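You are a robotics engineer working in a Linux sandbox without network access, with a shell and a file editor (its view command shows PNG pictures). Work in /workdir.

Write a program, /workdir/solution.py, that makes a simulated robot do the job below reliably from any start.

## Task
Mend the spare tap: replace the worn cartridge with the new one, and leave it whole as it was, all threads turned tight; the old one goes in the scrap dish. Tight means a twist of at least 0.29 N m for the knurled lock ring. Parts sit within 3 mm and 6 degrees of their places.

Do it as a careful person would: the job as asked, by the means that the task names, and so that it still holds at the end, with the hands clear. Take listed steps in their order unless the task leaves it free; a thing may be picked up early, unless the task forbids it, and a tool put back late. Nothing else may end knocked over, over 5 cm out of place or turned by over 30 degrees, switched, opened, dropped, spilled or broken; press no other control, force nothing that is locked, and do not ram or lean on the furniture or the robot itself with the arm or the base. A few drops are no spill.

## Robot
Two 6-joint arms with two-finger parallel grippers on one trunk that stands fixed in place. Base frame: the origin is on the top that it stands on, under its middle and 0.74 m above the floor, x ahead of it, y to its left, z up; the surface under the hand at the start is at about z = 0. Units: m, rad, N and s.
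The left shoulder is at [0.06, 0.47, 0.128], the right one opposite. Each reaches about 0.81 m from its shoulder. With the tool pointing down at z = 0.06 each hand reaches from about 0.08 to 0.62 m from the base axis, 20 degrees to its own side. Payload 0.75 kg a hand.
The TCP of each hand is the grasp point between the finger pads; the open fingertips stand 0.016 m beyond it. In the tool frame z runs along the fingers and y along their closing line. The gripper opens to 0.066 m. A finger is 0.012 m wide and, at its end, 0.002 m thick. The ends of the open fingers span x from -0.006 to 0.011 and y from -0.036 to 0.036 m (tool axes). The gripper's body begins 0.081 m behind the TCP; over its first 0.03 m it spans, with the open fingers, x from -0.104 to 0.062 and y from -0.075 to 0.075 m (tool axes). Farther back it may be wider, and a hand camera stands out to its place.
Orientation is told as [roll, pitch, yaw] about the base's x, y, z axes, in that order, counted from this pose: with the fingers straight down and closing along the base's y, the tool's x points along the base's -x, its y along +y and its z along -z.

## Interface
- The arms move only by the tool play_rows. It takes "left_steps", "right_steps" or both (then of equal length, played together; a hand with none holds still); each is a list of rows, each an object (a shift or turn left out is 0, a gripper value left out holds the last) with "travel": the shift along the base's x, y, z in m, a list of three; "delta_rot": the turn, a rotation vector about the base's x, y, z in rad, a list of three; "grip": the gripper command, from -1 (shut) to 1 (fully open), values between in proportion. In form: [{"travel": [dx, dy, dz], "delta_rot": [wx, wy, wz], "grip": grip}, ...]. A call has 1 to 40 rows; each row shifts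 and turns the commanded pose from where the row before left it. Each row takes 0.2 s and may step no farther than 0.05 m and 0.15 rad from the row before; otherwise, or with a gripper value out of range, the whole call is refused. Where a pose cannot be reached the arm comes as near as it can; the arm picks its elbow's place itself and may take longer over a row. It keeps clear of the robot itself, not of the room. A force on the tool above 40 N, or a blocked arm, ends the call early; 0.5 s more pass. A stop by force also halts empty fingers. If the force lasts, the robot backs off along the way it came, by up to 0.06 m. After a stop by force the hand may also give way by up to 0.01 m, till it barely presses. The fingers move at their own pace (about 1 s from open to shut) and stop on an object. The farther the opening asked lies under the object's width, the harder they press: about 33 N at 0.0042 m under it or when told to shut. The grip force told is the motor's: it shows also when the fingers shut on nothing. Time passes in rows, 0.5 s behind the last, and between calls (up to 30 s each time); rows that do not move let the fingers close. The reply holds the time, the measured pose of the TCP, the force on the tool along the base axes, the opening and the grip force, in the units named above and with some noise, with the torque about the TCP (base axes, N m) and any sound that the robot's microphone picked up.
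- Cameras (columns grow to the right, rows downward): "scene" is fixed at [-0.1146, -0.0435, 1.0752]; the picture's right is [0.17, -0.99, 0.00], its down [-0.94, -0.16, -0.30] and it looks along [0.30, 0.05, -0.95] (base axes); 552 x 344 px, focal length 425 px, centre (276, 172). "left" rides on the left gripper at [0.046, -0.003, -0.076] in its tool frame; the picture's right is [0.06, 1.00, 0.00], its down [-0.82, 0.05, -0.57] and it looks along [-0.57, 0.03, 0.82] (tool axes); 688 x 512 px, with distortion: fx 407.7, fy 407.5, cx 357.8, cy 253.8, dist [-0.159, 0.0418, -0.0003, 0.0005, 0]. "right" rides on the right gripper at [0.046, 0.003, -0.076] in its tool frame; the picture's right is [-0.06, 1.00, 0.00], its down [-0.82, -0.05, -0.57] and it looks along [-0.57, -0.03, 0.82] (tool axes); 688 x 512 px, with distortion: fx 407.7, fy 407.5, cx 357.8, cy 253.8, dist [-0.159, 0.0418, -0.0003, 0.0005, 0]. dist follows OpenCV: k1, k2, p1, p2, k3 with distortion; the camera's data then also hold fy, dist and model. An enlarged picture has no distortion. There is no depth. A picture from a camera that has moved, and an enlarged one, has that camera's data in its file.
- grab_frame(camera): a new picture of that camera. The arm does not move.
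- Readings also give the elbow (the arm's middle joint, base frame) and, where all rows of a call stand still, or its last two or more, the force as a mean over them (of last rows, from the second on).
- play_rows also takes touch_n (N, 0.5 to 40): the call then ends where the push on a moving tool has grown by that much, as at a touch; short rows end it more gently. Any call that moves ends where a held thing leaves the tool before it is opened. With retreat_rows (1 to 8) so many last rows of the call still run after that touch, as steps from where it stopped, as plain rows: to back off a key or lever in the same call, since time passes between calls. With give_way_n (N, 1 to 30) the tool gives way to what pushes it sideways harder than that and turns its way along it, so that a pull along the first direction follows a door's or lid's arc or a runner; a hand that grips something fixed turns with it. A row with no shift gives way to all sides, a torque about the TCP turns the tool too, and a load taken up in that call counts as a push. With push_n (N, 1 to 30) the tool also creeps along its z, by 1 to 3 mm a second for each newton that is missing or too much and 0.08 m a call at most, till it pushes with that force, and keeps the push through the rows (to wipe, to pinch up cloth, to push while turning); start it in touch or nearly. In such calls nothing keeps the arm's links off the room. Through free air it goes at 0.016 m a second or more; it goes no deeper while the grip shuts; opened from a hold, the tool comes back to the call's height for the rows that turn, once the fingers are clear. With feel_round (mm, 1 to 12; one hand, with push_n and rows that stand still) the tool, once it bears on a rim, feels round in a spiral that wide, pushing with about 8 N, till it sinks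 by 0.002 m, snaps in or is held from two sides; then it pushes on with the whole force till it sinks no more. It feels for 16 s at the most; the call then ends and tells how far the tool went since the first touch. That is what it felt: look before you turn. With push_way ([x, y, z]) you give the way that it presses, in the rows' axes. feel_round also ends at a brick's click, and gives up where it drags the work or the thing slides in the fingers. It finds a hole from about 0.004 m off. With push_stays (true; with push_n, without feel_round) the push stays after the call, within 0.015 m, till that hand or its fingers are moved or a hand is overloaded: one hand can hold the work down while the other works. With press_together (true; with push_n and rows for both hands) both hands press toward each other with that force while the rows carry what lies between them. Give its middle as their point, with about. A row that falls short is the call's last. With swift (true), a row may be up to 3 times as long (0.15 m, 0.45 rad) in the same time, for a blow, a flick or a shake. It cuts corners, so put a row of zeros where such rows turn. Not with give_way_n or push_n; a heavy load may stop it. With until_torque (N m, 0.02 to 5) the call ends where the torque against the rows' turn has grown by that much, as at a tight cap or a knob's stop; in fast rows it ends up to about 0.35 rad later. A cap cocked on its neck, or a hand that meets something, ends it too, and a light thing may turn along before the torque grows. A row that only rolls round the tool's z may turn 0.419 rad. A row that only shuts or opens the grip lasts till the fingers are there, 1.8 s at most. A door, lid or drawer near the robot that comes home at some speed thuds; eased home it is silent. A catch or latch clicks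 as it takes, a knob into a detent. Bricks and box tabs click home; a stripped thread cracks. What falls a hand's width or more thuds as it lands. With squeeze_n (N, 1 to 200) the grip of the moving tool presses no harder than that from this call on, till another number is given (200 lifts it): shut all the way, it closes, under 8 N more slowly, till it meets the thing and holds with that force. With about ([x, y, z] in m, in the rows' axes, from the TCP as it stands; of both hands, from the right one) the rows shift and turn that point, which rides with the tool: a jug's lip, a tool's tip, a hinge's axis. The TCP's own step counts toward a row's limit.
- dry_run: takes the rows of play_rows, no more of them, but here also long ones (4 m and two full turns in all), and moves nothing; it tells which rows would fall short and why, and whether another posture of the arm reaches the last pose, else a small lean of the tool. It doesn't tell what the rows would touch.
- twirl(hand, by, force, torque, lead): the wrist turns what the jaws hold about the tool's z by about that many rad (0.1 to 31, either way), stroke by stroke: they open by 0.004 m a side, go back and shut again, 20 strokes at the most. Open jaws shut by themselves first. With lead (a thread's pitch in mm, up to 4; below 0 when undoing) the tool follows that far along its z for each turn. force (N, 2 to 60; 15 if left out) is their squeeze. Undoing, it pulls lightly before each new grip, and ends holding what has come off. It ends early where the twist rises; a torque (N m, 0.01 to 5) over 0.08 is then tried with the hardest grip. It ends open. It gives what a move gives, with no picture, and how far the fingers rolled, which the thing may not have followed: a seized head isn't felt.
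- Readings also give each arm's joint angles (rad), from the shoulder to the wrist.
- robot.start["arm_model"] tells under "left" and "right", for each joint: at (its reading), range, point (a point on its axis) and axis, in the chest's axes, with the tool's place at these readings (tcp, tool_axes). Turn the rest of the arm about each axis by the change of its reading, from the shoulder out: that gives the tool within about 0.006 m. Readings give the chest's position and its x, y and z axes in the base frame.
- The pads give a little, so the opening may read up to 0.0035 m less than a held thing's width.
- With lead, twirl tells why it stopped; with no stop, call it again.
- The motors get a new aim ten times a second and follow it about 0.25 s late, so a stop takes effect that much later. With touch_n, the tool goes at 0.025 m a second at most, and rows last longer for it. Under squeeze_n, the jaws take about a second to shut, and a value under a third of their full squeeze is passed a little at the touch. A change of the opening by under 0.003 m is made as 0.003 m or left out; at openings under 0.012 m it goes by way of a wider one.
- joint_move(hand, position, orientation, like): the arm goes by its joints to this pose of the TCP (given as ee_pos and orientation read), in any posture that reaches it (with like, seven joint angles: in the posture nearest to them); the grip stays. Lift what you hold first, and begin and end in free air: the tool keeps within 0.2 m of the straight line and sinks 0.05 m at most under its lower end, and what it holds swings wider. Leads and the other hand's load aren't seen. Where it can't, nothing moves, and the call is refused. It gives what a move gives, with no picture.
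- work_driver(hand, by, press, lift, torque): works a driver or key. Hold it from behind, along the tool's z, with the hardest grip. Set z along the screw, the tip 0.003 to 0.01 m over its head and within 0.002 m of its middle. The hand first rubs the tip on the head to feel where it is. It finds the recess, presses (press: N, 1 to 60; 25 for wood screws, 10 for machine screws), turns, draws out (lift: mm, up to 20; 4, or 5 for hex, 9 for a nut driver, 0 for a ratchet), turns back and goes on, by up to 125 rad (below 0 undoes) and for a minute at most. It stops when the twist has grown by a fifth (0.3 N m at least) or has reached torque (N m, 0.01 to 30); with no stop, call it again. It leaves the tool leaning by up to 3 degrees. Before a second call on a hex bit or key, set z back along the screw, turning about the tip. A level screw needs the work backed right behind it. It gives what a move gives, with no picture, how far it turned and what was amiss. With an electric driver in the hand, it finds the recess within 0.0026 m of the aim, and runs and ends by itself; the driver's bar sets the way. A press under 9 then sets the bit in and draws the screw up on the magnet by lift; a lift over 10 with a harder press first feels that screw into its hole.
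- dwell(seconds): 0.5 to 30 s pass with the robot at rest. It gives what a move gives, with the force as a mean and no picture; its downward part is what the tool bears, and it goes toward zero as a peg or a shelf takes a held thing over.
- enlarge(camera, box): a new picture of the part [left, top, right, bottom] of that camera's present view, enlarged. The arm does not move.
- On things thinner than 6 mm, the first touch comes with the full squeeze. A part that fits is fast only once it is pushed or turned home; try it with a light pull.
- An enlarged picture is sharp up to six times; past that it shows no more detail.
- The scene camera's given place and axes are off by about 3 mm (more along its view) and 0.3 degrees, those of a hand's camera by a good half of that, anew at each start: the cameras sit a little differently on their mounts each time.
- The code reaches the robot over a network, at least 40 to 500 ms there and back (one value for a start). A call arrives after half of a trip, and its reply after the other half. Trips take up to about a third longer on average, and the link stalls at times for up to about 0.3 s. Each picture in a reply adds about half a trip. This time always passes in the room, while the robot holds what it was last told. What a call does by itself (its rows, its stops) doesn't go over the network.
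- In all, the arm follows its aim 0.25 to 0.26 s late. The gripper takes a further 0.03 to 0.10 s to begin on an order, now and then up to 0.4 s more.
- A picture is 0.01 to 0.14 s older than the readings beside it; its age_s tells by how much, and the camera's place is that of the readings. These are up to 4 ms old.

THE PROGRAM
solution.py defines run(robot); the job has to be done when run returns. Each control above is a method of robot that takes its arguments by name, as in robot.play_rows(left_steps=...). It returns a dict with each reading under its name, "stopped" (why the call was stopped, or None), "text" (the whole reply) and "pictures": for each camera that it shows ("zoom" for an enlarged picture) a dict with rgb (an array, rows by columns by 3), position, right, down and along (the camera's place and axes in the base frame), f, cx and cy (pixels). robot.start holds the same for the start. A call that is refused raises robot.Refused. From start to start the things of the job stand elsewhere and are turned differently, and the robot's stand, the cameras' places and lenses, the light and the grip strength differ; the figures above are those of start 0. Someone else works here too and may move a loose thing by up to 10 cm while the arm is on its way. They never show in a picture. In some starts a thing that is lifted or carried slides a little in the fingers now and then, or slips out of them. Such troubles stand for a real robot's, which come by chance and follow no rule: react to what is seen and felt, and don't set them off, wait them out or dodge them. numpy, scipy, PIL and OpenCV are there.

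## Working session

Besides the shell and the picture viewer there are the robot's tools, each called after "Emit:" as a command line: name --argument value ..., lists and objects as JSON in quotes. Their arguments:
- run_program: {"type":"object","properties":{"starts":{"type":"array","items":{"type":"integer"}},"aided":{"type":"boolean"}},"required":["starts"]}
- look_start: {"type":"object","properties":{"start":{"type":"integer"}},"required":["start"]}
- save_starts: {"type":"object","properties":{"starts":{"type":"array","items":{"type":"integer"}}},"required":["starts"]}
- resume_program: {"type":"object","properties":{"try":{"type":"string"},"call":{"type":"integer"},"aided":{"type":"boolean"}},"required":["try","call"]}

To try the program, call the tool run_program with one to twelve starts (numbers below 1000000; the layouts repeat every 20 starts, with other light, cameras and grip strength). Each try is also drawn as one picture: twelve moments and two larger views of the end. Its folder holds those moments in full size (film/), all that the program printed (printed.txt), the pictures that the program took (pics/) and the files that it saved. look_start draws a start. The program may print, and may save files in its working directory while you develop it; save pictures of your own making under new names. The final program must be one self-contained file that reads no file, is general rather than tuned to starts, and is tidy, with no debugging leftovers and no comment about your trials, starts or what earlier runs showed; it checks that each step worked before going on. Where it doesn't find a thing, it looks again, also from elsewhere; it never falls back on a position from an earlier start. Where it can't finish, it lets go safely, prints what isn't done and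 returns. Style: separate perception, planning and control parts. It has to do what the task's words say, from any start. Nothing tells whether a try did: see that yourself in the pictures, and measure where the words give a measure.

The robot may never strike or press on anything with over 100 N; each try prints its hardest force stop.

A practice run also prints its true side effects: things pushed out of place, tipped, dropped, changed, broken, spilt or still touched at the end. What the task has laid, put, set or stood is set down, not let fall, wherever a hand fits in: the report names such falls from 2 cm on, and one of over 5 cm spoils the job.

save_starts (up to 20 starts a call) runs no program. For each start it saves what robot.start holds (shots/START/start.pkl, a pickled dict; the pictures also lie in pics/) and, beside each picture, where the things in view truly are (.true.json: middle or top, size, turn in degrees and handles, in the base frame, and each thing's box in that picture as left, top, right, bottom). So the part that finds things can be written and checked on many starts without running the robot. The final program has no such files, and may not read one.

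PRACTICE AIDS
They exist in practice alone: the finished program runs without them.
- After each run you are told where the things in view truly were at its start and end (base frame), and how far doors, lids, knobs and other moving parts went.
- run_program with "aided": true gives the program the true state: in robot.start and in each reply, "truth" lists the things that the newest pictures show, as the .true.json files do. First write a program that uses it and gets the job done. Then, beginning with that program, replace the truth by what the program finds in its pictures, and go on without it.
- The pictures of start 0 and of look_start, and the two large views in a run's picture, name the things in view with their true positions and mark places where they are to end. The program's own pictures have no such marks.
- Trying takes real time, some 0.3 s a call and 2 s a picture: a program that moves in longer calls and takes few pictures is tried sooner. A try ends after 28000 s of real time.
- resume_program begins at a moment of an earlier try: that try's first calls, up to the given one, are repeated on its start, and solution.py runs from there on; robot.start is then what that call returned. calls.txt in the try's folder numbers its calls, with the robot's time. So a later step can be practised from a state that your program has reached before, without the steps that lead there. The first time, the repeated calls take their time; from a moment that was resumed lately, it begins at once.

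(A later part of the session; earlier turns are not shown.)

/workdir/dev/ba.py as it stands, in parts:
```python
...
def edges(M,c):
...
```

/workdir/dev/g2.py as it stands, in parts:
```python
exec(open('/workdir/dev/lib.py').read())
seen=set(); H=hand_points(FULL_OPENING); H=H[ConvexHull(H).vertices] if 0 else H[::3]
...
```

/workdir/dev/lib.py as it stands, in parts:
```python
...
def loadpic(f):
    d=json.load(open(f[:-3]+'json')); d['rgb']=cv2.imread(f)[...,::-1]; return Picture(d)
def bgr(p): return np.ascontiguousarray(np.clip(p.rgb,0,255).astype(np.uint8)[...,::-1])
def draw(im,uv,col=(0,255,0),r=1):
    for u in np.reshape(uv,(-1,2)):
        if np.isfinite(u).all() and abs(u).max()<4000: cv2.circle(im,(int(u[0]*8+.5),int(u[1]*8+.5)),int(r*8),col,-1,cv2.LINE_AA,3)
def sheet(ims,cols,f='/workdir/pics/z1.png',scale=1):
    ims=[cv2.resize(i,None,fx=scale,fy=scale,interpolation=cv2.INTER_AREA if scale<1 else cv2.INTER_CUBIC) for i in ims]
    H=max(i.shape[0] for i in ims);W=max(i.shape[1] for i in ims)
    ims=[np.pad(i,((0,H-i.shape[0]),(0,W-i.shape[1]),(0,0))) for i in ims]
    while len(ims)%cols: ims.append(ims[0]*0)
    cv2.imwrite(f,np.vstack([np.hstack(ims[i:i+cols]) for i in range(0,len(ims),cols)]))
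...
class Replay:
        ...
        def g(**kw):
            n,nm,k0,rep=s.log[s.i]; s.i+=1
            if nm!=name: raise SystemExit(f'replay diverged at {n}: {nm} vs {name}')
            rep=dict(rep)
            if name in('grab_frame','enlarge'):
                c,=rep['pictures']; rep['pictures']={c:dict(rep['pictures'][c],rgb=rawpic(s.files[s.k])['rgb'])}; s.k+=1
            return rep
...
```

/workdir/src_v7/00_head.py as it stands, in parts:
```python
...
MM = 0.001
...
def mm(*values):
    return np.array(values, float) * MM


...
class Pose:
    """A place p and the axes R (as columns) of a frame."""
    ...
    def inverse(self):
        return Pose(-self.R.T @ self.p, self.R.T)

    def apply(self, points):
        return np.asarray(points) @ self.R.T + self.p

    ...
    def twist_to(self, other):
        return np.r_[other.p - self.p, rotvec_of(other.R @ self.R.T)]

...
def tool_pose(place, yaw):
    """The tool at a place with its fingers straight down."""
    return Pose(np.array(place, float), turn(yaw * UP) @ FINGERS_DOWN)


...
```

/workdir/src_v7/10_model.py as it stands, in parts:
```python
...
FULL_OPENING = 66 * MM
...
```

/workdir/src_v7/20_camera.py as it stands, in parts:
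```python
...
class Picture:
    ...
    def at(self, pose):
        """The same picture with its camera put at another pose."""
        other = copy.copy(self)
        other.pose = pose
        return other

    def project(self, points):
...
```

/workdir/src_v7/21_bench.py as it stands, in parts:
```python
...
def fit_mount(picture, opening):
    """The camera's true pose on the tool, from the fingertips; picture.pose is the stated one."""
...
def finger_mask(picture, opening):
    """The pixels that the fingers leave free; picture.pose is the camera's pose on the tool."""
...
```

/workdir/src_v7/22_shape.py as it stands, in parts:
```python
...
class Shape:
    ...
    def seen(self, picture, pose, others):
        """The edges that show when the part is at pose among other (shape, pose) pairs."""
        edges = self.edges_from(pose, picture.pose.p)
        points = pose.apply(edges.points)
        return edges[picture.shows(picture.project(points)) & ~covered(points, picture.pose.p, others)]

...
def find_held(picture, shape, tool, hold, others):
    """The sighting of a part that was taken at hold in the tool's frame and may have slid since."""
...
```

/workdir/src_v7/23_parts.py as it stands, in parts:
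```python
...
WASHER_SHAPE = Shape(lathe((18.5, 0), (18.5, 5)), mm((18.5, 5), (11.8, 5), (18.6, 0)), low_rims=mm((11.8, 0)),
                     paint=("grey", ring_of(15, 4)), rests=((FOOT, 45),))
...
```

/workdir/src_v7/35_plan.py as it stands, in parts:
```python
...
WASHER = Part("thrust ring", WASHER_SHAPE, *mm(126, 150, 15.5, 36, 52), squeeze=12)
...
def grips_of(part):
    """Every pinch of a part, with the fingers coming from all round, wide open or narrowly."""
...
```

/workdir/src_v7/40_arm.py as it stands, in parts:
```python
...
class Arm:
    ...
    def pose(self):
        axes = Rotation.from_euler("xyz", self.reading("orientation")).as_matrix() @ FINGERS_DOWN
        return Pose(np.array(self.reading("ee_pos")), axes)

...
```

View /workdir/runs/053_start717/film.png

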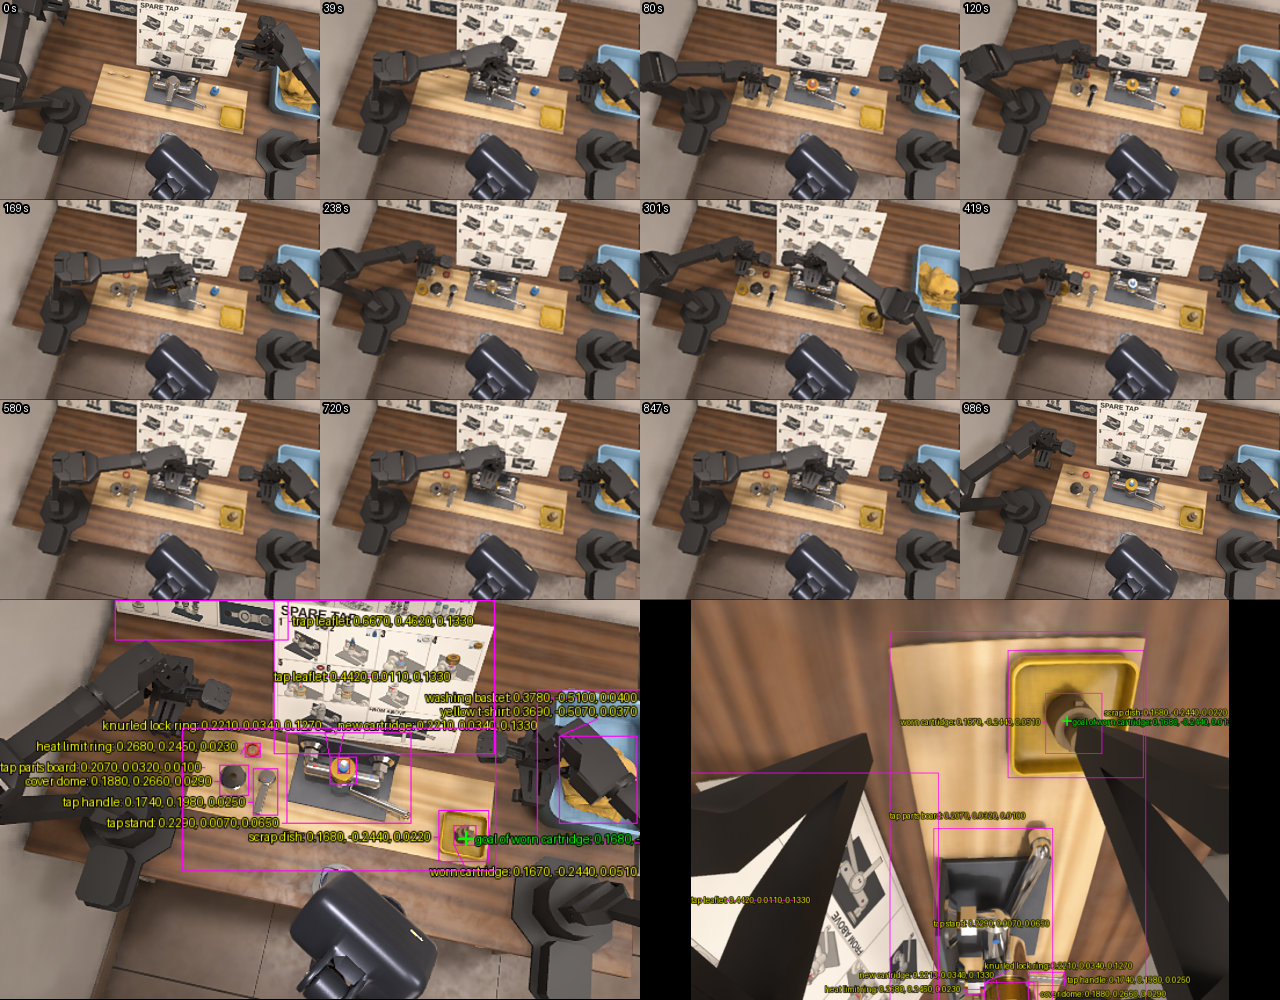

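```bash
cd /workdir && python3 - <<'E'
exec(open('dev/lib.py').read())
ims=[]
for n in ['142_right','159_right','166_right','178_right','179_left','201_left','220_left','223_left','237_left']:
    im=cv2.imread(f'runs/053_start717/pics/{n}.png'); 
    im=im[130:512,150:560].copy() if 1 else im
    cv2.putText(im,n,(5,20),0,0.7,(0,0,255),2); ims.append(im)
sheet(ims,3)
E
grep -c . runs/053_start717/calls.txt; grep grab runs/053_start717/calls.txt | tr '\n' ' '
```

```text
538
4 8.0 s grab_frame 6 12.7 s grab_frame 9 18.2 s grab_frame 11 21.9 s grab_frame 13 26.4 s grab_frame 21 43.3 s grab_frame 27 55.8 s grab_frame 29 61.6 s grab_frame 35 76.4 s grab_frame 41 88.2 s grab_frame 43 93.8 s grab_frame 49 107.1 s grab_frame 55 120.0 s grab_frame 57 126.8 s grab_frame 87 198.1 s grab_frame 95 213.8 s grab_frame 97 219.8 s grab_frame 103 234.2 s grab_frame 109 247.4 s grab_frame 111 253.6 s grab_frame 118 268.4 s grab_frame 124 281.3 s grab_frame 126 285.6 s grab_frame 132 300.9 s grab_frame 143 322.0 s grab_frame 144 322.6 s grab_frame 150 339.6 s grab_frame 164 374.2 s grab_frame 181 413.8 s grab_frame 183 419.5 s grab_frame 189 434.3 s grab_frame 196 448.4 s grab_frame 239 514.3 s grab_frame 270 555.5 s grab_frame 281 580.4 s grab_frame 313 622.9 s grab_frame 323 646.4 s grab_frame 354 686.5 s grab_frame 366 713.4 s grab_frame 399 756.9 s grab_frame 410 782.7 s grab_frame 441 822.6 s grab_frame 453 849.7 s grab_frame 485 891.2 s grab_frame 497 918.4 s grab_frame 528 958.6 s grab_frame 
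```

View /workdir/pics/z1.png

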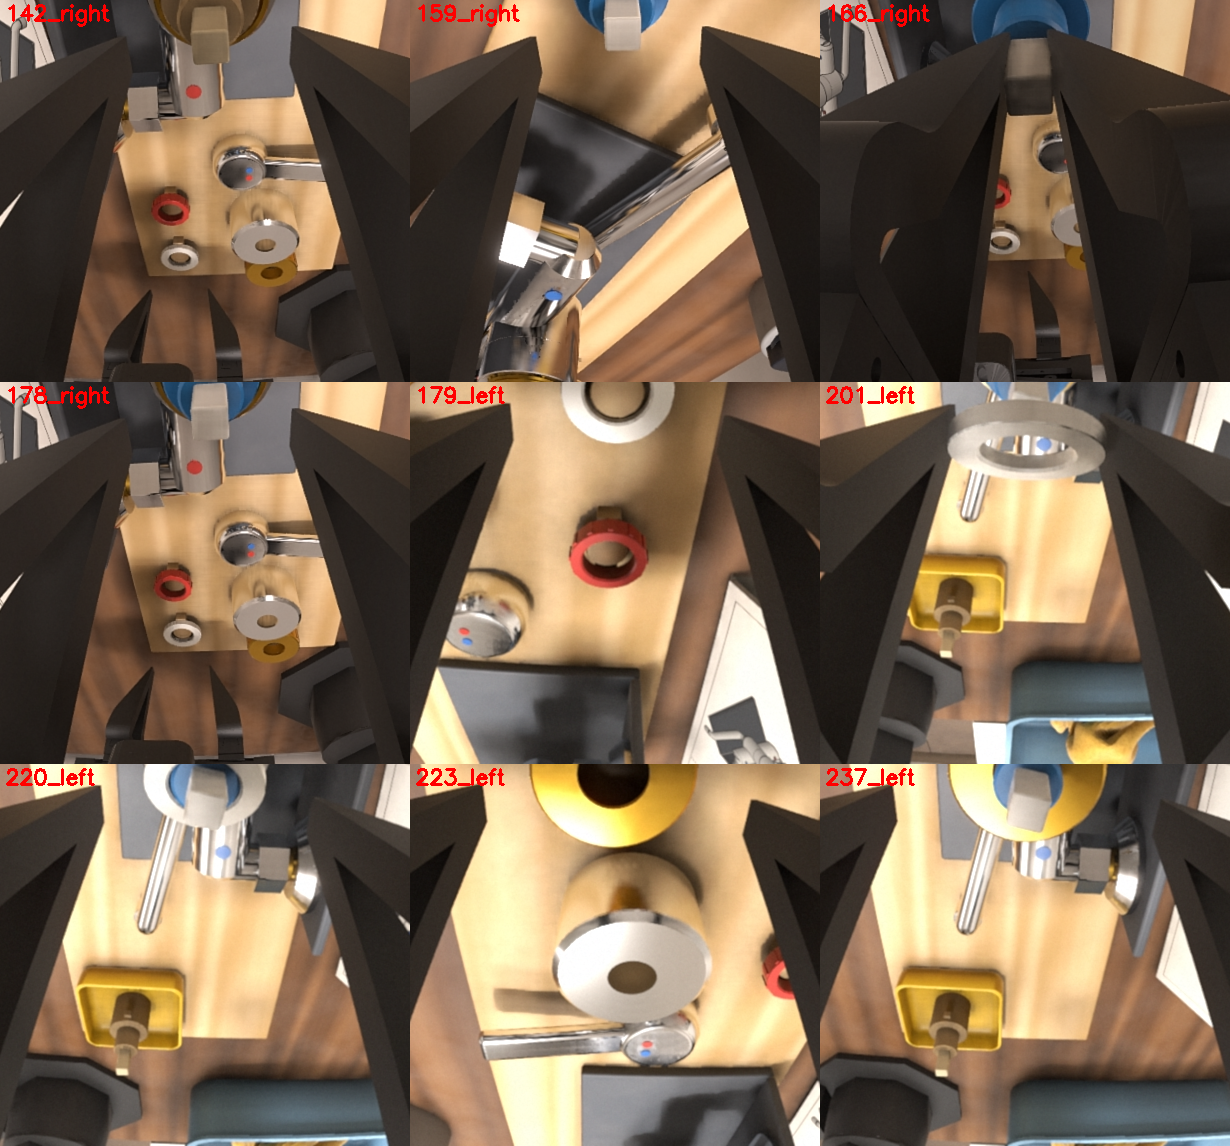

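```bash
cd /workdir && python3 - <<'E'
exec(open('dev/lib.py').read())
ims=[]
for n in ['142_right','166_right','178_right','186_left','201_left','220_left']:
    im=cv2.imread(f'runs/053_start717/pics/{n}.png'); 
    im=cv2.resize(im[0:260,230:490].copy(),None,fx=1.7,fy=1.7,interpolation=cv2.INTER_CUBIC)
    cv2.putText(im,n,(5,20),0,0.7,(0,0,255),2); ims.append(im)
sheet(ims,3)
E
cat dev/harness.py | head -120; cat dev/full.py
```

```text
# ---- development only
import pickle, os, time
np.set_printoptions(precision=1,suppress=True,linewidth=200)
TN={'handle':'tap handle','cover dome':'cover dome','heat limit ring':'heat limit ring','lock ring':'knurled lock ring','thrust ring':'thrust ring','worn cartridge':'worn cartridge','new cartridge':'new cartridge','scrap dish':'scrap dish'}
S6=np.r_[[1000]*3,[57.3]*3]
class Spy:
    def __init__(s,robot,n0=0):
        s.robot=robot; s.start=robot.start; s.log=[]; s.n=n0; s.truth={}; s.fresh=set(); s.t=0
        s.take(robot.start)
    def take(s,r):
        if r.get('pictures'): s.fresh=set()
        for t in r.get('truth',[]):
            if 'size' in t and 'centre' in t:
                o=s.truth.get(t['name']); s.truth[t['name']]=t; s.fresh.add(t['name'])
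                if o and t['name'] in('tap stand','tap parts board','scrap dish','tap leaflet','washing basket') and (np.linalg.norm(np.subtract(o['centre'],t['centre']))>0.0015 or o['yaw']!=t['yaw']): print('  MOVED',s.n,t['name'],np.subtract(t['centre'],o['centre'])*1000,t['yaw']-o['yaw'])
    def __getattr__(s,name):
        f=getattr(s.robot,name)
        if name=='Refused': return f
        def g(**kw):
            r=f(**kw); s.n+=1; s.t=r.get('t',s.t)
            d={k:v for k,v in r.items() if k!='pictures'}
            d['pictures']={c:{k:v for k,v in p.items() if k!='rgb'} for c,p in r.get('pictures',{}).items()}
            s.log.append((s.n,name,kw,d)); s.take(r)
            if r.get('stopped'): print('  !',s.n,r['stopped'][:150])
            if r.get('heard'): print('  ~',s.n,r['heard'])
            for k in r:
                if 'short' in k or 'reach' in k or 'leant' in k: print('  SHORT',s.n,k,str(r[k])[:200])
            return r
        return g
def P(pose): return f"{pose.p*1000} yaw {np.degrees(pose.yaw):.1f} tilt {np.degrees(pose.R[:2,2])}"
def show(h,tag=''):
    a=h.arm; print('   ',SPY.n,tag,P(h.pose),'F',np.round(a.reading('wrist_force')),'T',a.twist,'w %.1f'%(a.opening*1000),a.reading('finger_force'))
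def truth_of(part):
    t=SPY.truth.get(TN[part.name])
    if t is None or t['name'] not in SPY.fresh: return None,0
    c=np.array(t['centre'])-TRUE0; yaw=np.radians(t['yaw']+90)
    if part is HANDLE: return upright([c[0]+0.033*np.cos(yaw),c[1]+0.033*np.sin(yaw),c[2]-0.0158],yaw),t['tilt']
    return upright([c[0],c[1],c[2]-t['size'][2]/2],yaw),t['tilt']
def versus(part,pose):
    t,tilt=truth_of(part)
    if t is None: return ''
    if pose is None: return f'TRUE {P(t)[:-12]} tilt {tilt}'
    d=t.twist_to(pose)*S6
    return f"err {d[:3]}"+(f" {np.degrees(wrap(pose.yaw-t.yaw,part.shape.period)):.1f}" if part.shape.period else f" (yaw {np.degrees(t.yaw):.0f})")+(f' truetilt {tilt}' if tilt>1 else '')
def around(owner,name):
    def deco(fn):
        if owner is None: old=globals()[name]; globals()[name]=lambda *a,**k: fn(old,*a,**k)
        else: old=getattr(owner,name); setattr(owner,name,lambda *a,**k: fn(old,*a,**k))
    return deco
BYSHAPE={p.shape:p for p in (HANDLE,DOME,LIMIT,LOCK,WASHER,WORN,NEW,DISH)}
LAST={}
@around(None,'fit_camera')
def _(f,*a):
    r=f(*a); LAST['fit']=r; return r
@around(Hand,'look')
def _(f,h,things):
    pre=h.pose; pic=f(h,things); r=LAST['fit']; d=pre.twist_to(h.pose)*S6; LAST['pic']=pic; LAST['mount']=(flat(h.mount),h.arm.opening,h.arm.side)
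    print(f"  look {SPY.n} {h.arm.side[0]} at {np.round(h.pose.p*1000).astype(int)} {'' if h.fitted else 'NOFIT '}{r.inliers} {r.share:.2f} inn {d[:3]} st {h.calibration.state[18:]*[1000,1000,57]}"+('' if h.mount else ' NOMOUNT')); return pic
def _finder(name):
    @around(None,name)
    def _(f,picture,shape,*a):
        t0=time.process_time(); s=f(picture,shape,*a); p=BYSHAPE[shape]; extra=''
        if name=='find_held' and s.pose is not None: extra=f" slide {a[1].twist_to(a[0].inverse()@s.pose)*S6}"
        import sys as _s; w=_s._getframe(2).f_code.co_name=='watch'
        if not(w and s.merit(0.8)<0.4): print(f"    {'W' if w else ''}{name[5:]} {p} {s.share:.2f} {s.views*100:.0f} {'' if s.pose is None else s.pose.p*1000} {versus(p,s.pose)}{extra}"+(f' {time.process_time()-t0:.0f}s' if time.process_time()-t0>1 else '')); LAST['s']=s
        if HOOK: HOOK(name,picture,shape,a,s)
        if name=='find_fallen': picture=picture[-1]; a=a[1:]
        CASES.append(dict(n=SPY.n,kind=name,part=p.name,cam=(picture.pose.p,picture.pose.R),mount=LAST.get('mount'),args=flat(a),found=flat(s.pose),share=s.share,views=s.views,truth=SPY.truth.get(TN[p.name]) if TN[p.name] in SPY.fresh else None,origin=TRUE0))
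        return s
HOOK=None; CASES=[]
def flat(a):
    if isinstance(a,Pose): return ('pose',a.p,a.R)
    if isinstance(a,Shape): return ('shape',BYSHAPE[a].name if a in BYSHAPE else 'tap')
    if isinstance(a,(list,tuple)): return [flat(x) for x in a]
    return a
for _n in ('find_near','find_standing','find_held','find_fallen'): _finder(_n)
@around(Hand,'lower')
def _(f,h,goal,*a):
    n=SPY.n; r=f(h,goal,*a); print(f"    lower {r<0.003} calls {n}-{SPY.n} miss {goal.twist_to(h.pose)*S6} F {np.round(h.arm.reading('wrist_force'))}"); return r
@around(Worker,'pull')
def _(f,w,h,forces):
    n=SPY.n; r=f(w,h,forces); print(f"    pull {r} x{SPY.n-n} w {h.arm.opening*1000:.1f} grip {h.arm.reading('finger_force')}"); return r
@around(Arm,'roll')
def _(f,a,angle,*b,**k):
    q=a.q[5]; f(a,angle,*b,**k)
    if k.get('opening') is None: print(f" [{SPY.n}: {np.degrees(a.q[5]-q):.0f} T{a.twist} w{a.opening*1000:.1f}]",end='')
    else: print()
@around(Arm,'follow')
def _(f,a,path,**k):
    f(a,path,**k)
    if k.get('push') is not None and k['push'][2]<-10: print(f"    push {SPY.n} {k['push'][2]} F {np.round(a.reading('wrist_force'))} miss {(a.pose.p-a.chain.forward(path[-1])[0].p)*1000}")
def TP(t):
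    d=-t.R[2]; return f"{np.round(t.p*1000).astype(int)} yaw {np.degrees(t.yaw):.0f} pitch {np.degrees(np.arctan2(d[0],d[2])):.0f} roll {np.degrees(np.arcsin(d[1])):.0f}"
@around(Worker,'pick')
def _(f,w,h,g):
    print(f"  {'ODD' if g.cost>=USUAL else ''}pick {SPY.n} {h.arm.side[0]} {g.part} w{g.width*1000:.0f} cost {g.cost:.0f} {TP(g.tool_for(w.places[g.part]))}"); f(w,h,g)
@around(Planner,'placing')
def _(f,pl,h,wanted):
    t0=time.process_time(); r=f(pl,h,wanted); odd=np.linalg.norm(r.p-wanted.p)>1e-6
    print(f"  {'ODD' if odd else ''}placing {SPY.n} {TP(h.grip.tool_for(r))} tilt {np.degrees(r.tilt):.0f} {time.process_time()-t0:.1f}s"); return r
class _Pk(pickle.Pickler):
    def persistent_id(s,o):
        if isinstance(o,Spy): return 'spy'
        if isinstance(o,Part): return 'p:'+o.name
        if isinstance(o,type) and globals().get(o.__name__) is o and o.__module__==Pose.__module__: return 'c:'+o.__name__
class _Un(pickle.Unpickler):
    def persistent_load(s,i): return SPY if i=='spy' else globals()[i[2:]] if i[0]=='c' else {p.name:p for p in BYSHAPE.values()}[i[2:]]
def checkpoint(obj,name):
    obj.link.state['pictures']={}; obj=copy.copy(obj); obj.picture=None
    with open(f'cp_{name}.pkl','wb') as f: _Pk(f).dump((SPY.n,obj,TRUE0,SPY.truth))
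def restore(path):
    global TRUE0
    SPY.n,obj,TRUE0,SPY.truth=_Un(open(path,'rb')).load()
    return obj
def do_steps(job,first=0,last=99):
    for i,(name,*step) in enumerate(job.steps()):
        if first<=i<last:
            if SAVE: checkpoint(job,i)
            print(f'== {i} {name} (call {SPY.n}, t {SPY.t:.0f})'); job.do(*step)
    print(f'== DONE (call {SPY.n}, t {SPY.t:.0f})')
def main(robot):
    link=Link(robot); job=Job(link,*find_hands(link)); do_steps(job)
```

View /workdir/pics/z1.png

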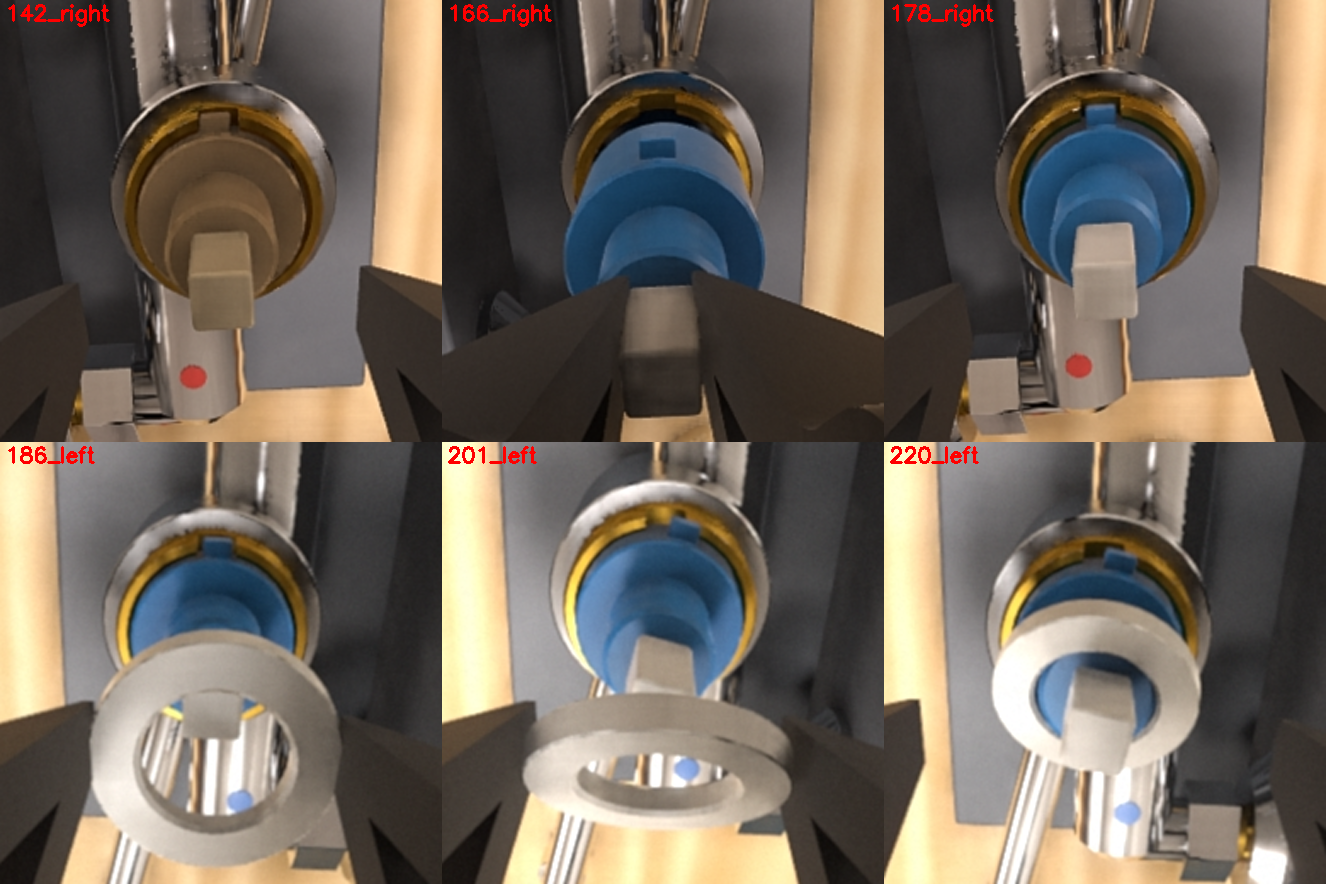

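```bash
cd /workdir && sed -n 1,42p src/10_model.py; cat src/20_camera.py | sed -n 1,110p; sed -n 150,203p src/21_bench.py
```

```text
# =============================================================================
# Models of the bench and the robot
# =============================================================================

BOARD_TOP = 9 * MM
BOARD_X, BOARD_Y = mm(-115.1, 84.8), 335.4 * MM
PLATE_X, PLATE_Y, PLATE_TOP = mm(-55.1, 70), 109.5 * MM, 16.4 * MM
WALL_FRONT, WALL_TOP = 64.6 * MM, 108.6 * MM
BODY_DOTS = {"red": mm(12, 60, 86.9), "blue": mm(12, -60, 86.9)}

# A finger at full opening, in the tool frame: three edges at its tip with their free sides.
FULL_OPENING = 66 * MM
FINGER_REACH = 16 * MM
PINCH = 9 * MM    # how far beyond the TCP the pads pinch
FINGER_EDGES = ((mm(8.15, 34.5, 16.1), mm(10.55, 39.8, 4.1), (1, 0, 1)),
                (mm(6.7, 33, 16.1), mm(-1.9, 33, 16.1), (0, -1, 0)),
                (mm(-1.9, 33, 16.1), mm(-8.7, 34.8, -4.9), (-0.3, -1, 0)))
# Corners of two convex pieces that cover a finger and its carriage in the hand's picture.
FINGER_HULLS = (mm((8, 33, 17), (8, 36, 17), (-3, 33, 17), (-22, 34, -40), (20, 66, -44), (0, 66, -44)),
                mm((20, 37, -44), (20, 66, -44), (-22, 34, -40), (10, 66, -62), (-22, 34, -62)))
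# Cuts through a finger: z, then from and to which x, and from and to which y beyond half the opening.
FINGER_CUTS = mm((-75, -20, 20, 8, 28), (-50, -26, 28, 6, 28), (-5, -9, 12, 2, 10), (16, -3, 8, 0, 2))
# The gripper's rail, camera, motor, bracket and wrist: from and to which x, y and z.
HAND_BOXES = mm(((-21, 21), (-77, 77), (-100, -75)), ((20, 62), (-12, 12), (-95, -72)),
                ((-40, 14), (-30, 30), (-137, -100)), ((-112, -40), (-26, 26), (-138, -97)),
                ((-37, 37), (-37, 37), (-230, -137)))
GAZE = np.array([-0.57, 0.0, 0.82])    # where a hand's camera looks, in the tool's axes
STEEP = 0.45    # the least downward part of that at which its picture shows the bench well

JOINTS = [0, 1, 3, 4, 5, 6]
STIFFNESS = np.array([150.0, 300.0, 300.0, 40.0, 70.0, 20.0])    # N m / rad
SWING_LIMIT = 1.338    # past this angle of the first joint the arm meets the robot's body
FOLD_LIMIT = 162 * DEG    # and past this one of the elbow the hand does
ELBOW_ROOM = 85 * MM    # how far the left elbow may stand out past its shoulder, toward the room's wall


def ground_under(places):
    """The height of the stand's plate, the board or the table at each place."""
    x, y = places[..., 0], abs(places[..., 1])
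    return np.select([(x > PLATE_X[0]) & (x < PLATE_X[1]) & (y < PLATE_Y),
                      (x > BOARD_X[0]) & (x < BOARD_X[1]) & (y < BOARD_Y)], [PLATE_TOP, BOARD_TOP], 0.0)

# =============================================================================
# Perception: pictures and edges
# =============================================================================

def remembered(method):
    """Works a picture's map out only once."""
    def lookup(self, argument):
        key = method.__name__, argument
        if key not in self.kept:
            self.kept[key] = method(self, argument)
    return lookup


class Picture:
    """An image with its lens, and the camera's pose as the robot reads it."""

    def __init__(self, data):
        self.rgb = cv2.GaussianBlur(np.asarray(data["rgb"], np.float32), (0, 0), 0.8)
        self.size = np.array(self.rgb.shape[1::-1])
        u, _, vt = np.linalg.svd(np.array([data["right"], data["down"], data["along"]], float).T)
        self.pose = Pose(np.array(data["position"], float), u @ vt)
        self.focal = np.array([data["f"], data.get("fy", data["f"])], float)
        self.centre = np.array([data["cx"], data["cy"]], float) - 0.5
        self.dist = np.array(data.get("dist", np.zeros(5)), float)
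        self.mask = np.ones(self.rgb.shape[:2], bool)
        self.kept = {}

    def at(self, pose):
        """The same picture with its camera put at another pose."""
        other = copy.copy(self)
        other.pose = pose
        return other

    def project(self, points):
        local = (np.asarray(points) - self.pose.p) @ self.pose.R
        xy = local[..., :2] / np.maximum(local[..., 2:], 1e-3)
        x, y = xy[..., 0], xy[..., 1]
        r2 = np.minimum(x * x + y * y, 2.0)
        k1, k2, p1, p2, k3 = self.dist
        gain = 1 + r2 * (k1 + r2 * (k2 + r2 * k3))
        u = x * gain + 2 * p1 * x * y + p2 * (r2 + 2 * x * x)
        v = y * gain + p1 * (r2 + 2 * y * y) + 2 * p2 * x * y
        return np.stack([u, v], -1) * self.focal + self.centre

    def shows(self, pixels, margin=5, masked=True):
        """Which pixels lie in the picture and are not behind the fingers."""
        inside = ((pixels > margin) & (pixels < self.size - margin - 1)).all(-1)
        if not masked:
            return inside
        index = np.where(inside[..., None], pixels, 0).astype(int)
        return inside & self.mask[index[..., 1], index[..., 0]]

    def normals(self, points, tangents, outward):
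        """Pixels of edge points, and the edges' normals in the picture."""
        pixels = self.project(points)
        along = unit(self.project(points + 1e-4 * tangents) - pixels)
        normal = np.stack([-along[..., 1], along[..., 0]], -1)
        side = ((self.project(points + 1e-4 * outward) - pixels) * normal).sum(-1, keepdims=True)
        return pixels, normal * np.where(side < 0, -1, 1)

    @remembered
    def tone(self, name):
        """A one-channel image of how light, or how warm and light, each pixel is."""
        weights = {"light": (0.5, 0.5, 0), "warm": (2, 0, -1.2)}[name]
        return np.maximum(self.rgb @ np.float32(weights), 0)

    @remembered
    def colour(self, name):
        """How strongly each pixel has the named colour; from 1 on it clearly has it."""
        r, g, b = self.rgb.transpose(2, 0, 1)
        if name == "yellow":
            return (np.minimum(r, 1.25 * g) - b) / (r + 10) / 0.55
        if name == "grey":
            return 2 - abs(r - b) / (r + 10) / 0.3
        return {"red": r - g - 0.8 * abs(g - b), "blue": b - r, "olive": 4 * (g - b)}[name] / 25

    @remembered
    def dots(self, colour):
        """Middles of the small round blobs of a colour."""
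        strength = self.colour(colour)
        count, labels, stats, _ = cv2.connectedComponentsWithStats((strength > 1).astype(np.uint8))
        dots = []
        for label in range(1, count):
            x, y, w, h, area = stats[label]
            if not (15 <= area <= 1500 and area > 0.6 * w * h and max(w, h) < 2.2 * min(w, h)):
                continue
            window = slice(max(y - 3, 0), y + h + 3), slice(max(x - 3, 0), x + w + 3)
            blob = labels[window] == label
            level = strength[window] / np.percentile(strength[window][blob], 80)
            weight = np.clip((level - 0.35) / 0.3, 0, 1) * cv2.dilate(blob.astype(np.uint8), np.ones((5, 5)))
            moments = cv2.moments(weight.astype(np.float32))
            dots.append([window[1].start + moments["m10"] / moments["m00"],
                         window[0].start + moments["m01"] / moments["m00"]])
        return np.array(dots).reshape(-1, 2)

    def dot_near(self, colour, point, reach):
        """The pixel of the dot that lies within reach of where a point shows, or None."""
        misses = np.linalg.norm(self.dots(colour) - self.project(point), axis=1)
        return self.dots(colour)[misses.argmin()] if misses.min(initial=reach) < reach else None

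    @remembered
    def grain(self, blur):
        """The direction of the nearby edges as the cosine and sine of twice their normal's angle."""
        dy, dx = np.gradient(self.rgb, axis=(0, 1))
        xx, yy, xy = (dx * dx).sum(2), (dy * dy).sum(2), (dx * dy).sum(2)
        grain = np.dstack([xx - yy, 2 * xy]) / (xx + yy + 60)[..., None]
        return cv2.GaussianBlur(grain, (0, 0), blur) * max(1.0, blur / 2)


    guesses = []
    for _, bench in sorted(peaks, key=lambda peak: -peak[0]):
        if all(np.linalg.norm(bench.p - g.p) > 20 * MM or abs(wrap(bench.yaw - g.yaw)) > 5 * DEG for g in guesses):
            guesses.append(bench)
            yield bench


def find_bench(picture):
    """The bench frame in the robot's frame, from a picture of the scene camera, or None."""
    covariance = np.diag([0.03] * 6 + [0.002, 0.002, 0.005]) ** 2
    best, score = None, 35
    for bench in itertools.islice(bench_guesses(picture), 40):
        view = picture.at(bench.inverse() @ picture.pose)
        fit = refine_camera(view, np.zeros(3), np.zeros(9), covariance, [(TAP_SHAPE, ORIGIN)], (8, 5, 3, 2, 2))
        found = picture.pose @ view.pose.moved(fit.change[:6]).inverse()
        if fit.inliers * fit.share ** 2 > score and found.tilt < 8 * DEG:
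            best, score = upright(found.p * [1, 1, 0], found.yaw), fit.inliers * fit.share ** 2
    return best


def finger_edges(opening):
    lines = []
    for side in (1, -1):
        mirror, shift = np.array([1, side, 1]), np.array([0, side * (opening - FULL_OPENING) / 2, 0])
        for start, end, outward in FINGER_EDGES:
            lines.append(Edges.line(start * mirror + shift, end * mirror + shift, outward * mirror, 14)[1:-1])
    return Edges.join(lines)


def fit_mount(picture, opening):
    """The camera's true pose on the tool, from the fingertips; picture.pose is the stated one."""
    image, edges, shift = picture.rgb[..., 0].copy(), finger_edges(opening), np.zeros(3)
    for reach in (20, 12, 6, 3, 3):
        found, pixels, normals = edges.match(picture.at(picture.pose.shifted(shift)), image, reach, 12)

        def residual(x):
            return ((picture.at(picture.pose.shifted(x)).project(edges.points[found]) - pixels) * normals).sum(1)

        shift, information = robust_fit(residual, shift, np.eye(3) / (3 * MM) ** 2, reach / 4)
    good = (abs(residual(shift)) < 0.7).sum() > 0.6 * len(edges)
    return picture.pose.shifted(shift) if good and np.linalg.eigvalsh(information)[0] > (0.3 * MM) ** -2 else None


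def finger_mask(picture, opening):
    """The pixels that the fingers leave free; picture.pose is the camera's pose on the tool."""
    fingers = np.zeros(picture.mask.shape, np.uint8)
    for side in (1, -1):
        for corners in FINGER_HULLS:
            corners = (corners + [0, (opening - FULL_OPENING) / 2, 0]) * [1, side, 1]
            pixels = np.clip(picture.project(corners), -3000, 3000)
            cv2.fillConvexPoly(fingers, cv2.convexHull(pixels.astype(np.int32)), 1)
    return cv2.dilate(fingers, np.ones((9, 9), np.uint8)) == 0
```

```bash
cd /workdir && cat > dev/k1.py <<'E'
exec(open('/workdir/dev/lib.py').read())
import sys
def mount_of(run,side):
    s=1 if side=='left' else -1
    m=Pose(mm(46,-3*s,-76),np.array([[0.06*s,1,0],[-0.82,0.05*s,-0.57],[-0.57,0.03*s,0.82]]).T)
    u,_,vt=np.linalg.svd(m.R); m=Pose(m.p,u@vt)
    for f in sorted(glob.glob(f'/workdir/runs/{run}/pics/*_{side}.png'))[1:4]:
        r=fit_mount(loadpic(f).at(m),FULL_OPENING)
        if r: return r
    return m
run='053_start717'; m=mount_of(run,'left'); print(m.p*1000)
grip=[g for g in grips_of(WASHER) if g.oddness==0 and abs(g.hold.R[2,2]+1)<1e-6][0]
ims=[]
for n in ('186','201'):
    pic=loadpic(f'/workdir/runs/{run}/pics/{n}_left.png').at(m); pic.mask=finger_mask(pic,36*MM)
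    tool=tool_pose((0,0,0.2),0); pic=pic.at(tool@m)
    s=find_held(pic,WASHER_SHAPE,tool,grip.hold,[])
    print(n,s.share,s.views,grip.hold.twist_to(tool.inverse()@s.pose)*np.r_[[1000]*3,[57.3]*3])
    im=bgr(pic); draw(im,pic.project(s.pose.apply(WASHER_SHAPE.seen(pic,s.pose,[]).points))); draw(im,pic.project((tool@grip.hold).apply(WASHER_SHAPE.edges.points)),(0,0,255)); ims.append(im[50:300,230:490])
sheet(ims,2,scale=2.5)
E
python3 dev/k1.py
```

```text
[ 44.41  -2.05 -77.2 ]
186 0.8712871287128713 0.8347107438016529 [ 0.71  0.11  2.43  0.05  4.7  -0.04]
201 0.704225352112676 0.9342105263157895 [ 2.98  0.14 -4.4   0.02 41.58 -0.09]
```

View /workdir/pics/z1.png

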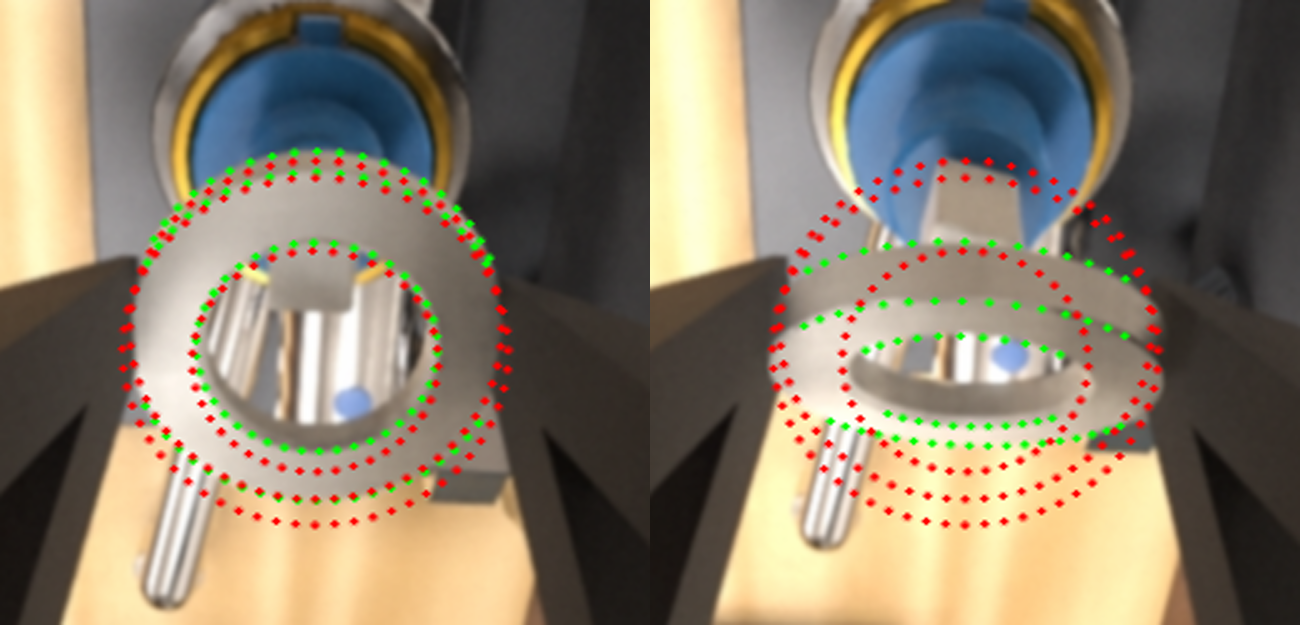

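```bash
cd /workdir && cat dev/cases.py; ls runs/*/cases.pkl | cut -d/ -f2 | cut -c1-3 | uniq -c | tr '\n' ' '; cat src/30_calib.py
```

```text
exec(open('/workdir/dev/lib.py').read())
PARTS={p.name:p for p in (HANDLE,DOME,LIMIT,LOCK,WASHER,WORN,NEW,DISH)}
def unflat(a):
    if isinstance(a,tuple) and len(a) and isinstance(a[0],str): return Pose(a[1],a[2]) if a[0]=='pose' else TAP_SHAPE if a[1]=='tap' else PARTS[a[1]].shape
    if isinstance(a,list):
        return tuple(unflat(x) for x in a) if len(a)==2 and isinstance(a[0],tuple) and a[0][0]=='shape' else [unflat(x) for x in a]
    return a
def truth_pose(name,t,origin):
    if t is None: return None
    c=np.array(t['centre'])-origin; yaw=np.radians(t['yaw']+90)
    if name=='handle': return upright([c[0]+0.033*np.cos(yaw),c[1]+0.033*np.sin(yaw),c[2]-0.0158],yaw)
    return upright([c[0],c[1],c[2]-t['size'][2]/2],yaw)
def load_cases(pat):
    for d in sorted(glob.glob('/workdir/runs/'+pat+'*')):
        if not os.path.exists(d+'/cases.pkl'): continue
        log=pickle.load(open(d+'/log.pkl','rb')); grabs=[n for n,name,*_ in log if name=='grab_frame']
        files=[f for f in sorted(glob.glob(d+'/pics/*.png')) if not os.path.basename(f).startswith('000')]
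        files=files[len(files)-len(grabs):]
        for c in pickle.load(open(d+'/cases.pkl','rb')):
            if c['n'] not in grabs: continue
            c['file']=files[grabs.index(c['n'])]; c['run']=os.path.basename(d); yield c
def case_pic(c):
    p=loadpic(c['file']); m,opening,side=c['mount']
    if m is not None: p.mask=finger_mask(p.at(unflat(m)),opening)
    return p.at(Pose(*c['cam']))
def overlay(p,shape,pose,others=[],size=130,zoom=3):
    im=bgr(p); u=p.project(pose.apply(shape.points.mean(0))); x0,y0=np.clip(u-size,0,p.size-2*size).astype(int)
    im=cv2.resize(im[y0:y0+2*size,x0:x0+2*size],None,fx=zoom,fy=zoom,interpolation=cv2.INTER_CUBIC)
    e=shape.seen(p,pose,others).placed(pose); px,nr=p.normals(e.points,e.tangents,e.outward); off,st=find_edges(p.rgb,px,nr,2)
    ok=(st>10)&(abs(off)<1)
    draw(im,(px[ok]-[x0,y0]+.5)*zoom-.5,(0,255,0)); draw(im,(px[~ok]-[x0,y0]+.5)*zoom-.5,(255,0,255)); return im
      1 021       1 022       1 023       1 024       1 025       1 026       1 027       1 028       4 029       6 031      12 032       1 033       1 034      12 035       1 036       5 037       2 038       4 039       6 040      12 042      12 043      12 044       6 045       4 046      12 047       1 048      12 049       1 050       1 051      12 052 # =============================================================================
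# Perception: where the hands truly are
# =============================================================================

class Calibration:
    """Where a tool truly is in the bench frame, from its joint readings.

    A Kalman filter over joint offsets, joint flex, the bench's place, the tool's
    offset and the stand's place on the board; each picture of the bench updates it.
    """
    FLEX, BENCH, TOOL, STAND = slice(6, 9), slice(9, 15), slice(15, 18), slice(18, 21)
    SPREAD = np.r_[[0.035] * 6, [0.03] * 3, [0.008] * 3, [0.006] * 3, [0.001] * 3, 0.002, 0.002, 0.01]
    WANDER = np.r_[[0.006] * 3, [0.012] * 3]    # of the bench's place, per metre of travel
    JITTER = np.r_[[0.0003] * 3, [0.001] * 3]
    CREEP = np.array([0.0004, 0.0004, 0.001])

    def __init__(self, chain, bench):
        self.chain, self.to_bench = chain, bench.inverse()
        self.state = np.zeros(len(self.SPREAD))
        self.covariance = np.diag(self.SPREAD ** 2)
        self.seen_from = None

    @property
    def stand(self):
        return stand_pose(self.state[self.STAND])

    def true_pose(self, q, state=None):
        state = self.state if state is None else state
        upper, fore = levers(q)
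        shoulder, elbow, wrist = state[self.FLEX] * [upper + fore - 0.4, fore - 0.25, upper - 0.1]
        pose = self.to_bench @ self.chain.forward(q + state[:6] + [0, shoulder, elbow, 0, wrist, 0])[0]
        return pose.shifted(pose.R @ state[self.TOOL]).moved(state[self.BENCH])

    def joints_for(self, goal, q):
        """The joint readings near q at which the tool truly is at goal, or None.

        Where the first joint would swing too far, the tool leans a little instead.
        """
        weights = np.array([1, 1, 1, 0.005, 0.005, 0.005])
        for _ in range(40):
            error = self.true_pose(q).twist_to(goal)
            jacobian = np.kron(np.eye(2), self.to_bench.R) @ self.chain.forward(q)[1]
            step = np.linalg.solve(jacobian.T @ jacobian + 1e-7 * np.eye(6), jacobian.T @ error)
            room = SWING_LIMIT - 0.002 - q[0]
            if step[0] > room:
                rest = weights * (error - room * jacobian[:, 0])
                step = np.r_[room, np.linalg.lstsq(weights[:, None] * jacobian[:, 1:], rest, rcond=None)[0]]
            q = q + step / max(1.0, abs(step).max() / 0.3)
            if abs(step).max() < 1e-4:
                inside = (q > self.chain.limits[:, 0] + 0.03) & (q < self.chain.limits[:, 1] - 0.03)
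                return q if inside.all() and np.linalg.norm(error[3:]) < 0.3 else None
        return None

    def expect(self, q, mount, doubt):
        """The camera's expected pose, the Jacobian of a camera fit by the state, and the state's covariance."""
        camera = self.true_pose(q) @ mount
        steps = np.eye(len(self.state))
        jacobian = np.array([camera.twist_to(self.true_pose(q, self.state + 1e-5 * s) @ mount) for s in steps]).T / 1e-5
        way = 0.0 if self.seen_from is None else np.linalg.norm(camera.p - self.seen_from)
        covariance = self.covariance.copy()
        covariance[self.BENCH, self.BENCH] += np.diag((self.WANDER * min(way, 0.15)) ** 2 + (doubt * self.JITTER) ** 2)
        covariance[self.STAND, self.STAND] += np.diag((doubt * self.CREEP) ** 2)
        return camera, np.vstack([jacobian, steps[self.STAND]]), covariance

    def update(self, picture, q, mount, things):
        """Fits the picture to the bench and learns from it; tells whether it fitted.

        A picture that does not fit is tried again on the notion that board or stand were pushed.
        """
        for doubt, least in ((1, 0.55), (20, 0.65)):
            camera, jacobian, covariance = self.expect(q, mount, doubt)
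            spread = jacobian @ covariance @ jacobian.T
            fit = fit_camera(picture.at(camera), self.state[self.STAND], spread, things)
            if fit.inliers >= 25 and fit.share >= least:
                break
        else:
            return False
        gain = covariance @ jacobian.T @ np.linalg.inv(spread)
        after = np.linalg.inv(np.linalg.inv(spread) + fit.information)
        self.covariance = covariance - gain @ (spread - after) @ gain.T
        self.state = self.state + gain @ fit.change
        left = (self.true_pose(q) @ mount).twist_to(camera.moved(fit.change[:6]))
        self.state[self.BENCH] += np.linalg.solve(jacobian[:6, self.BENCH], left)
        self.seen_from = camera.p
        return True
```

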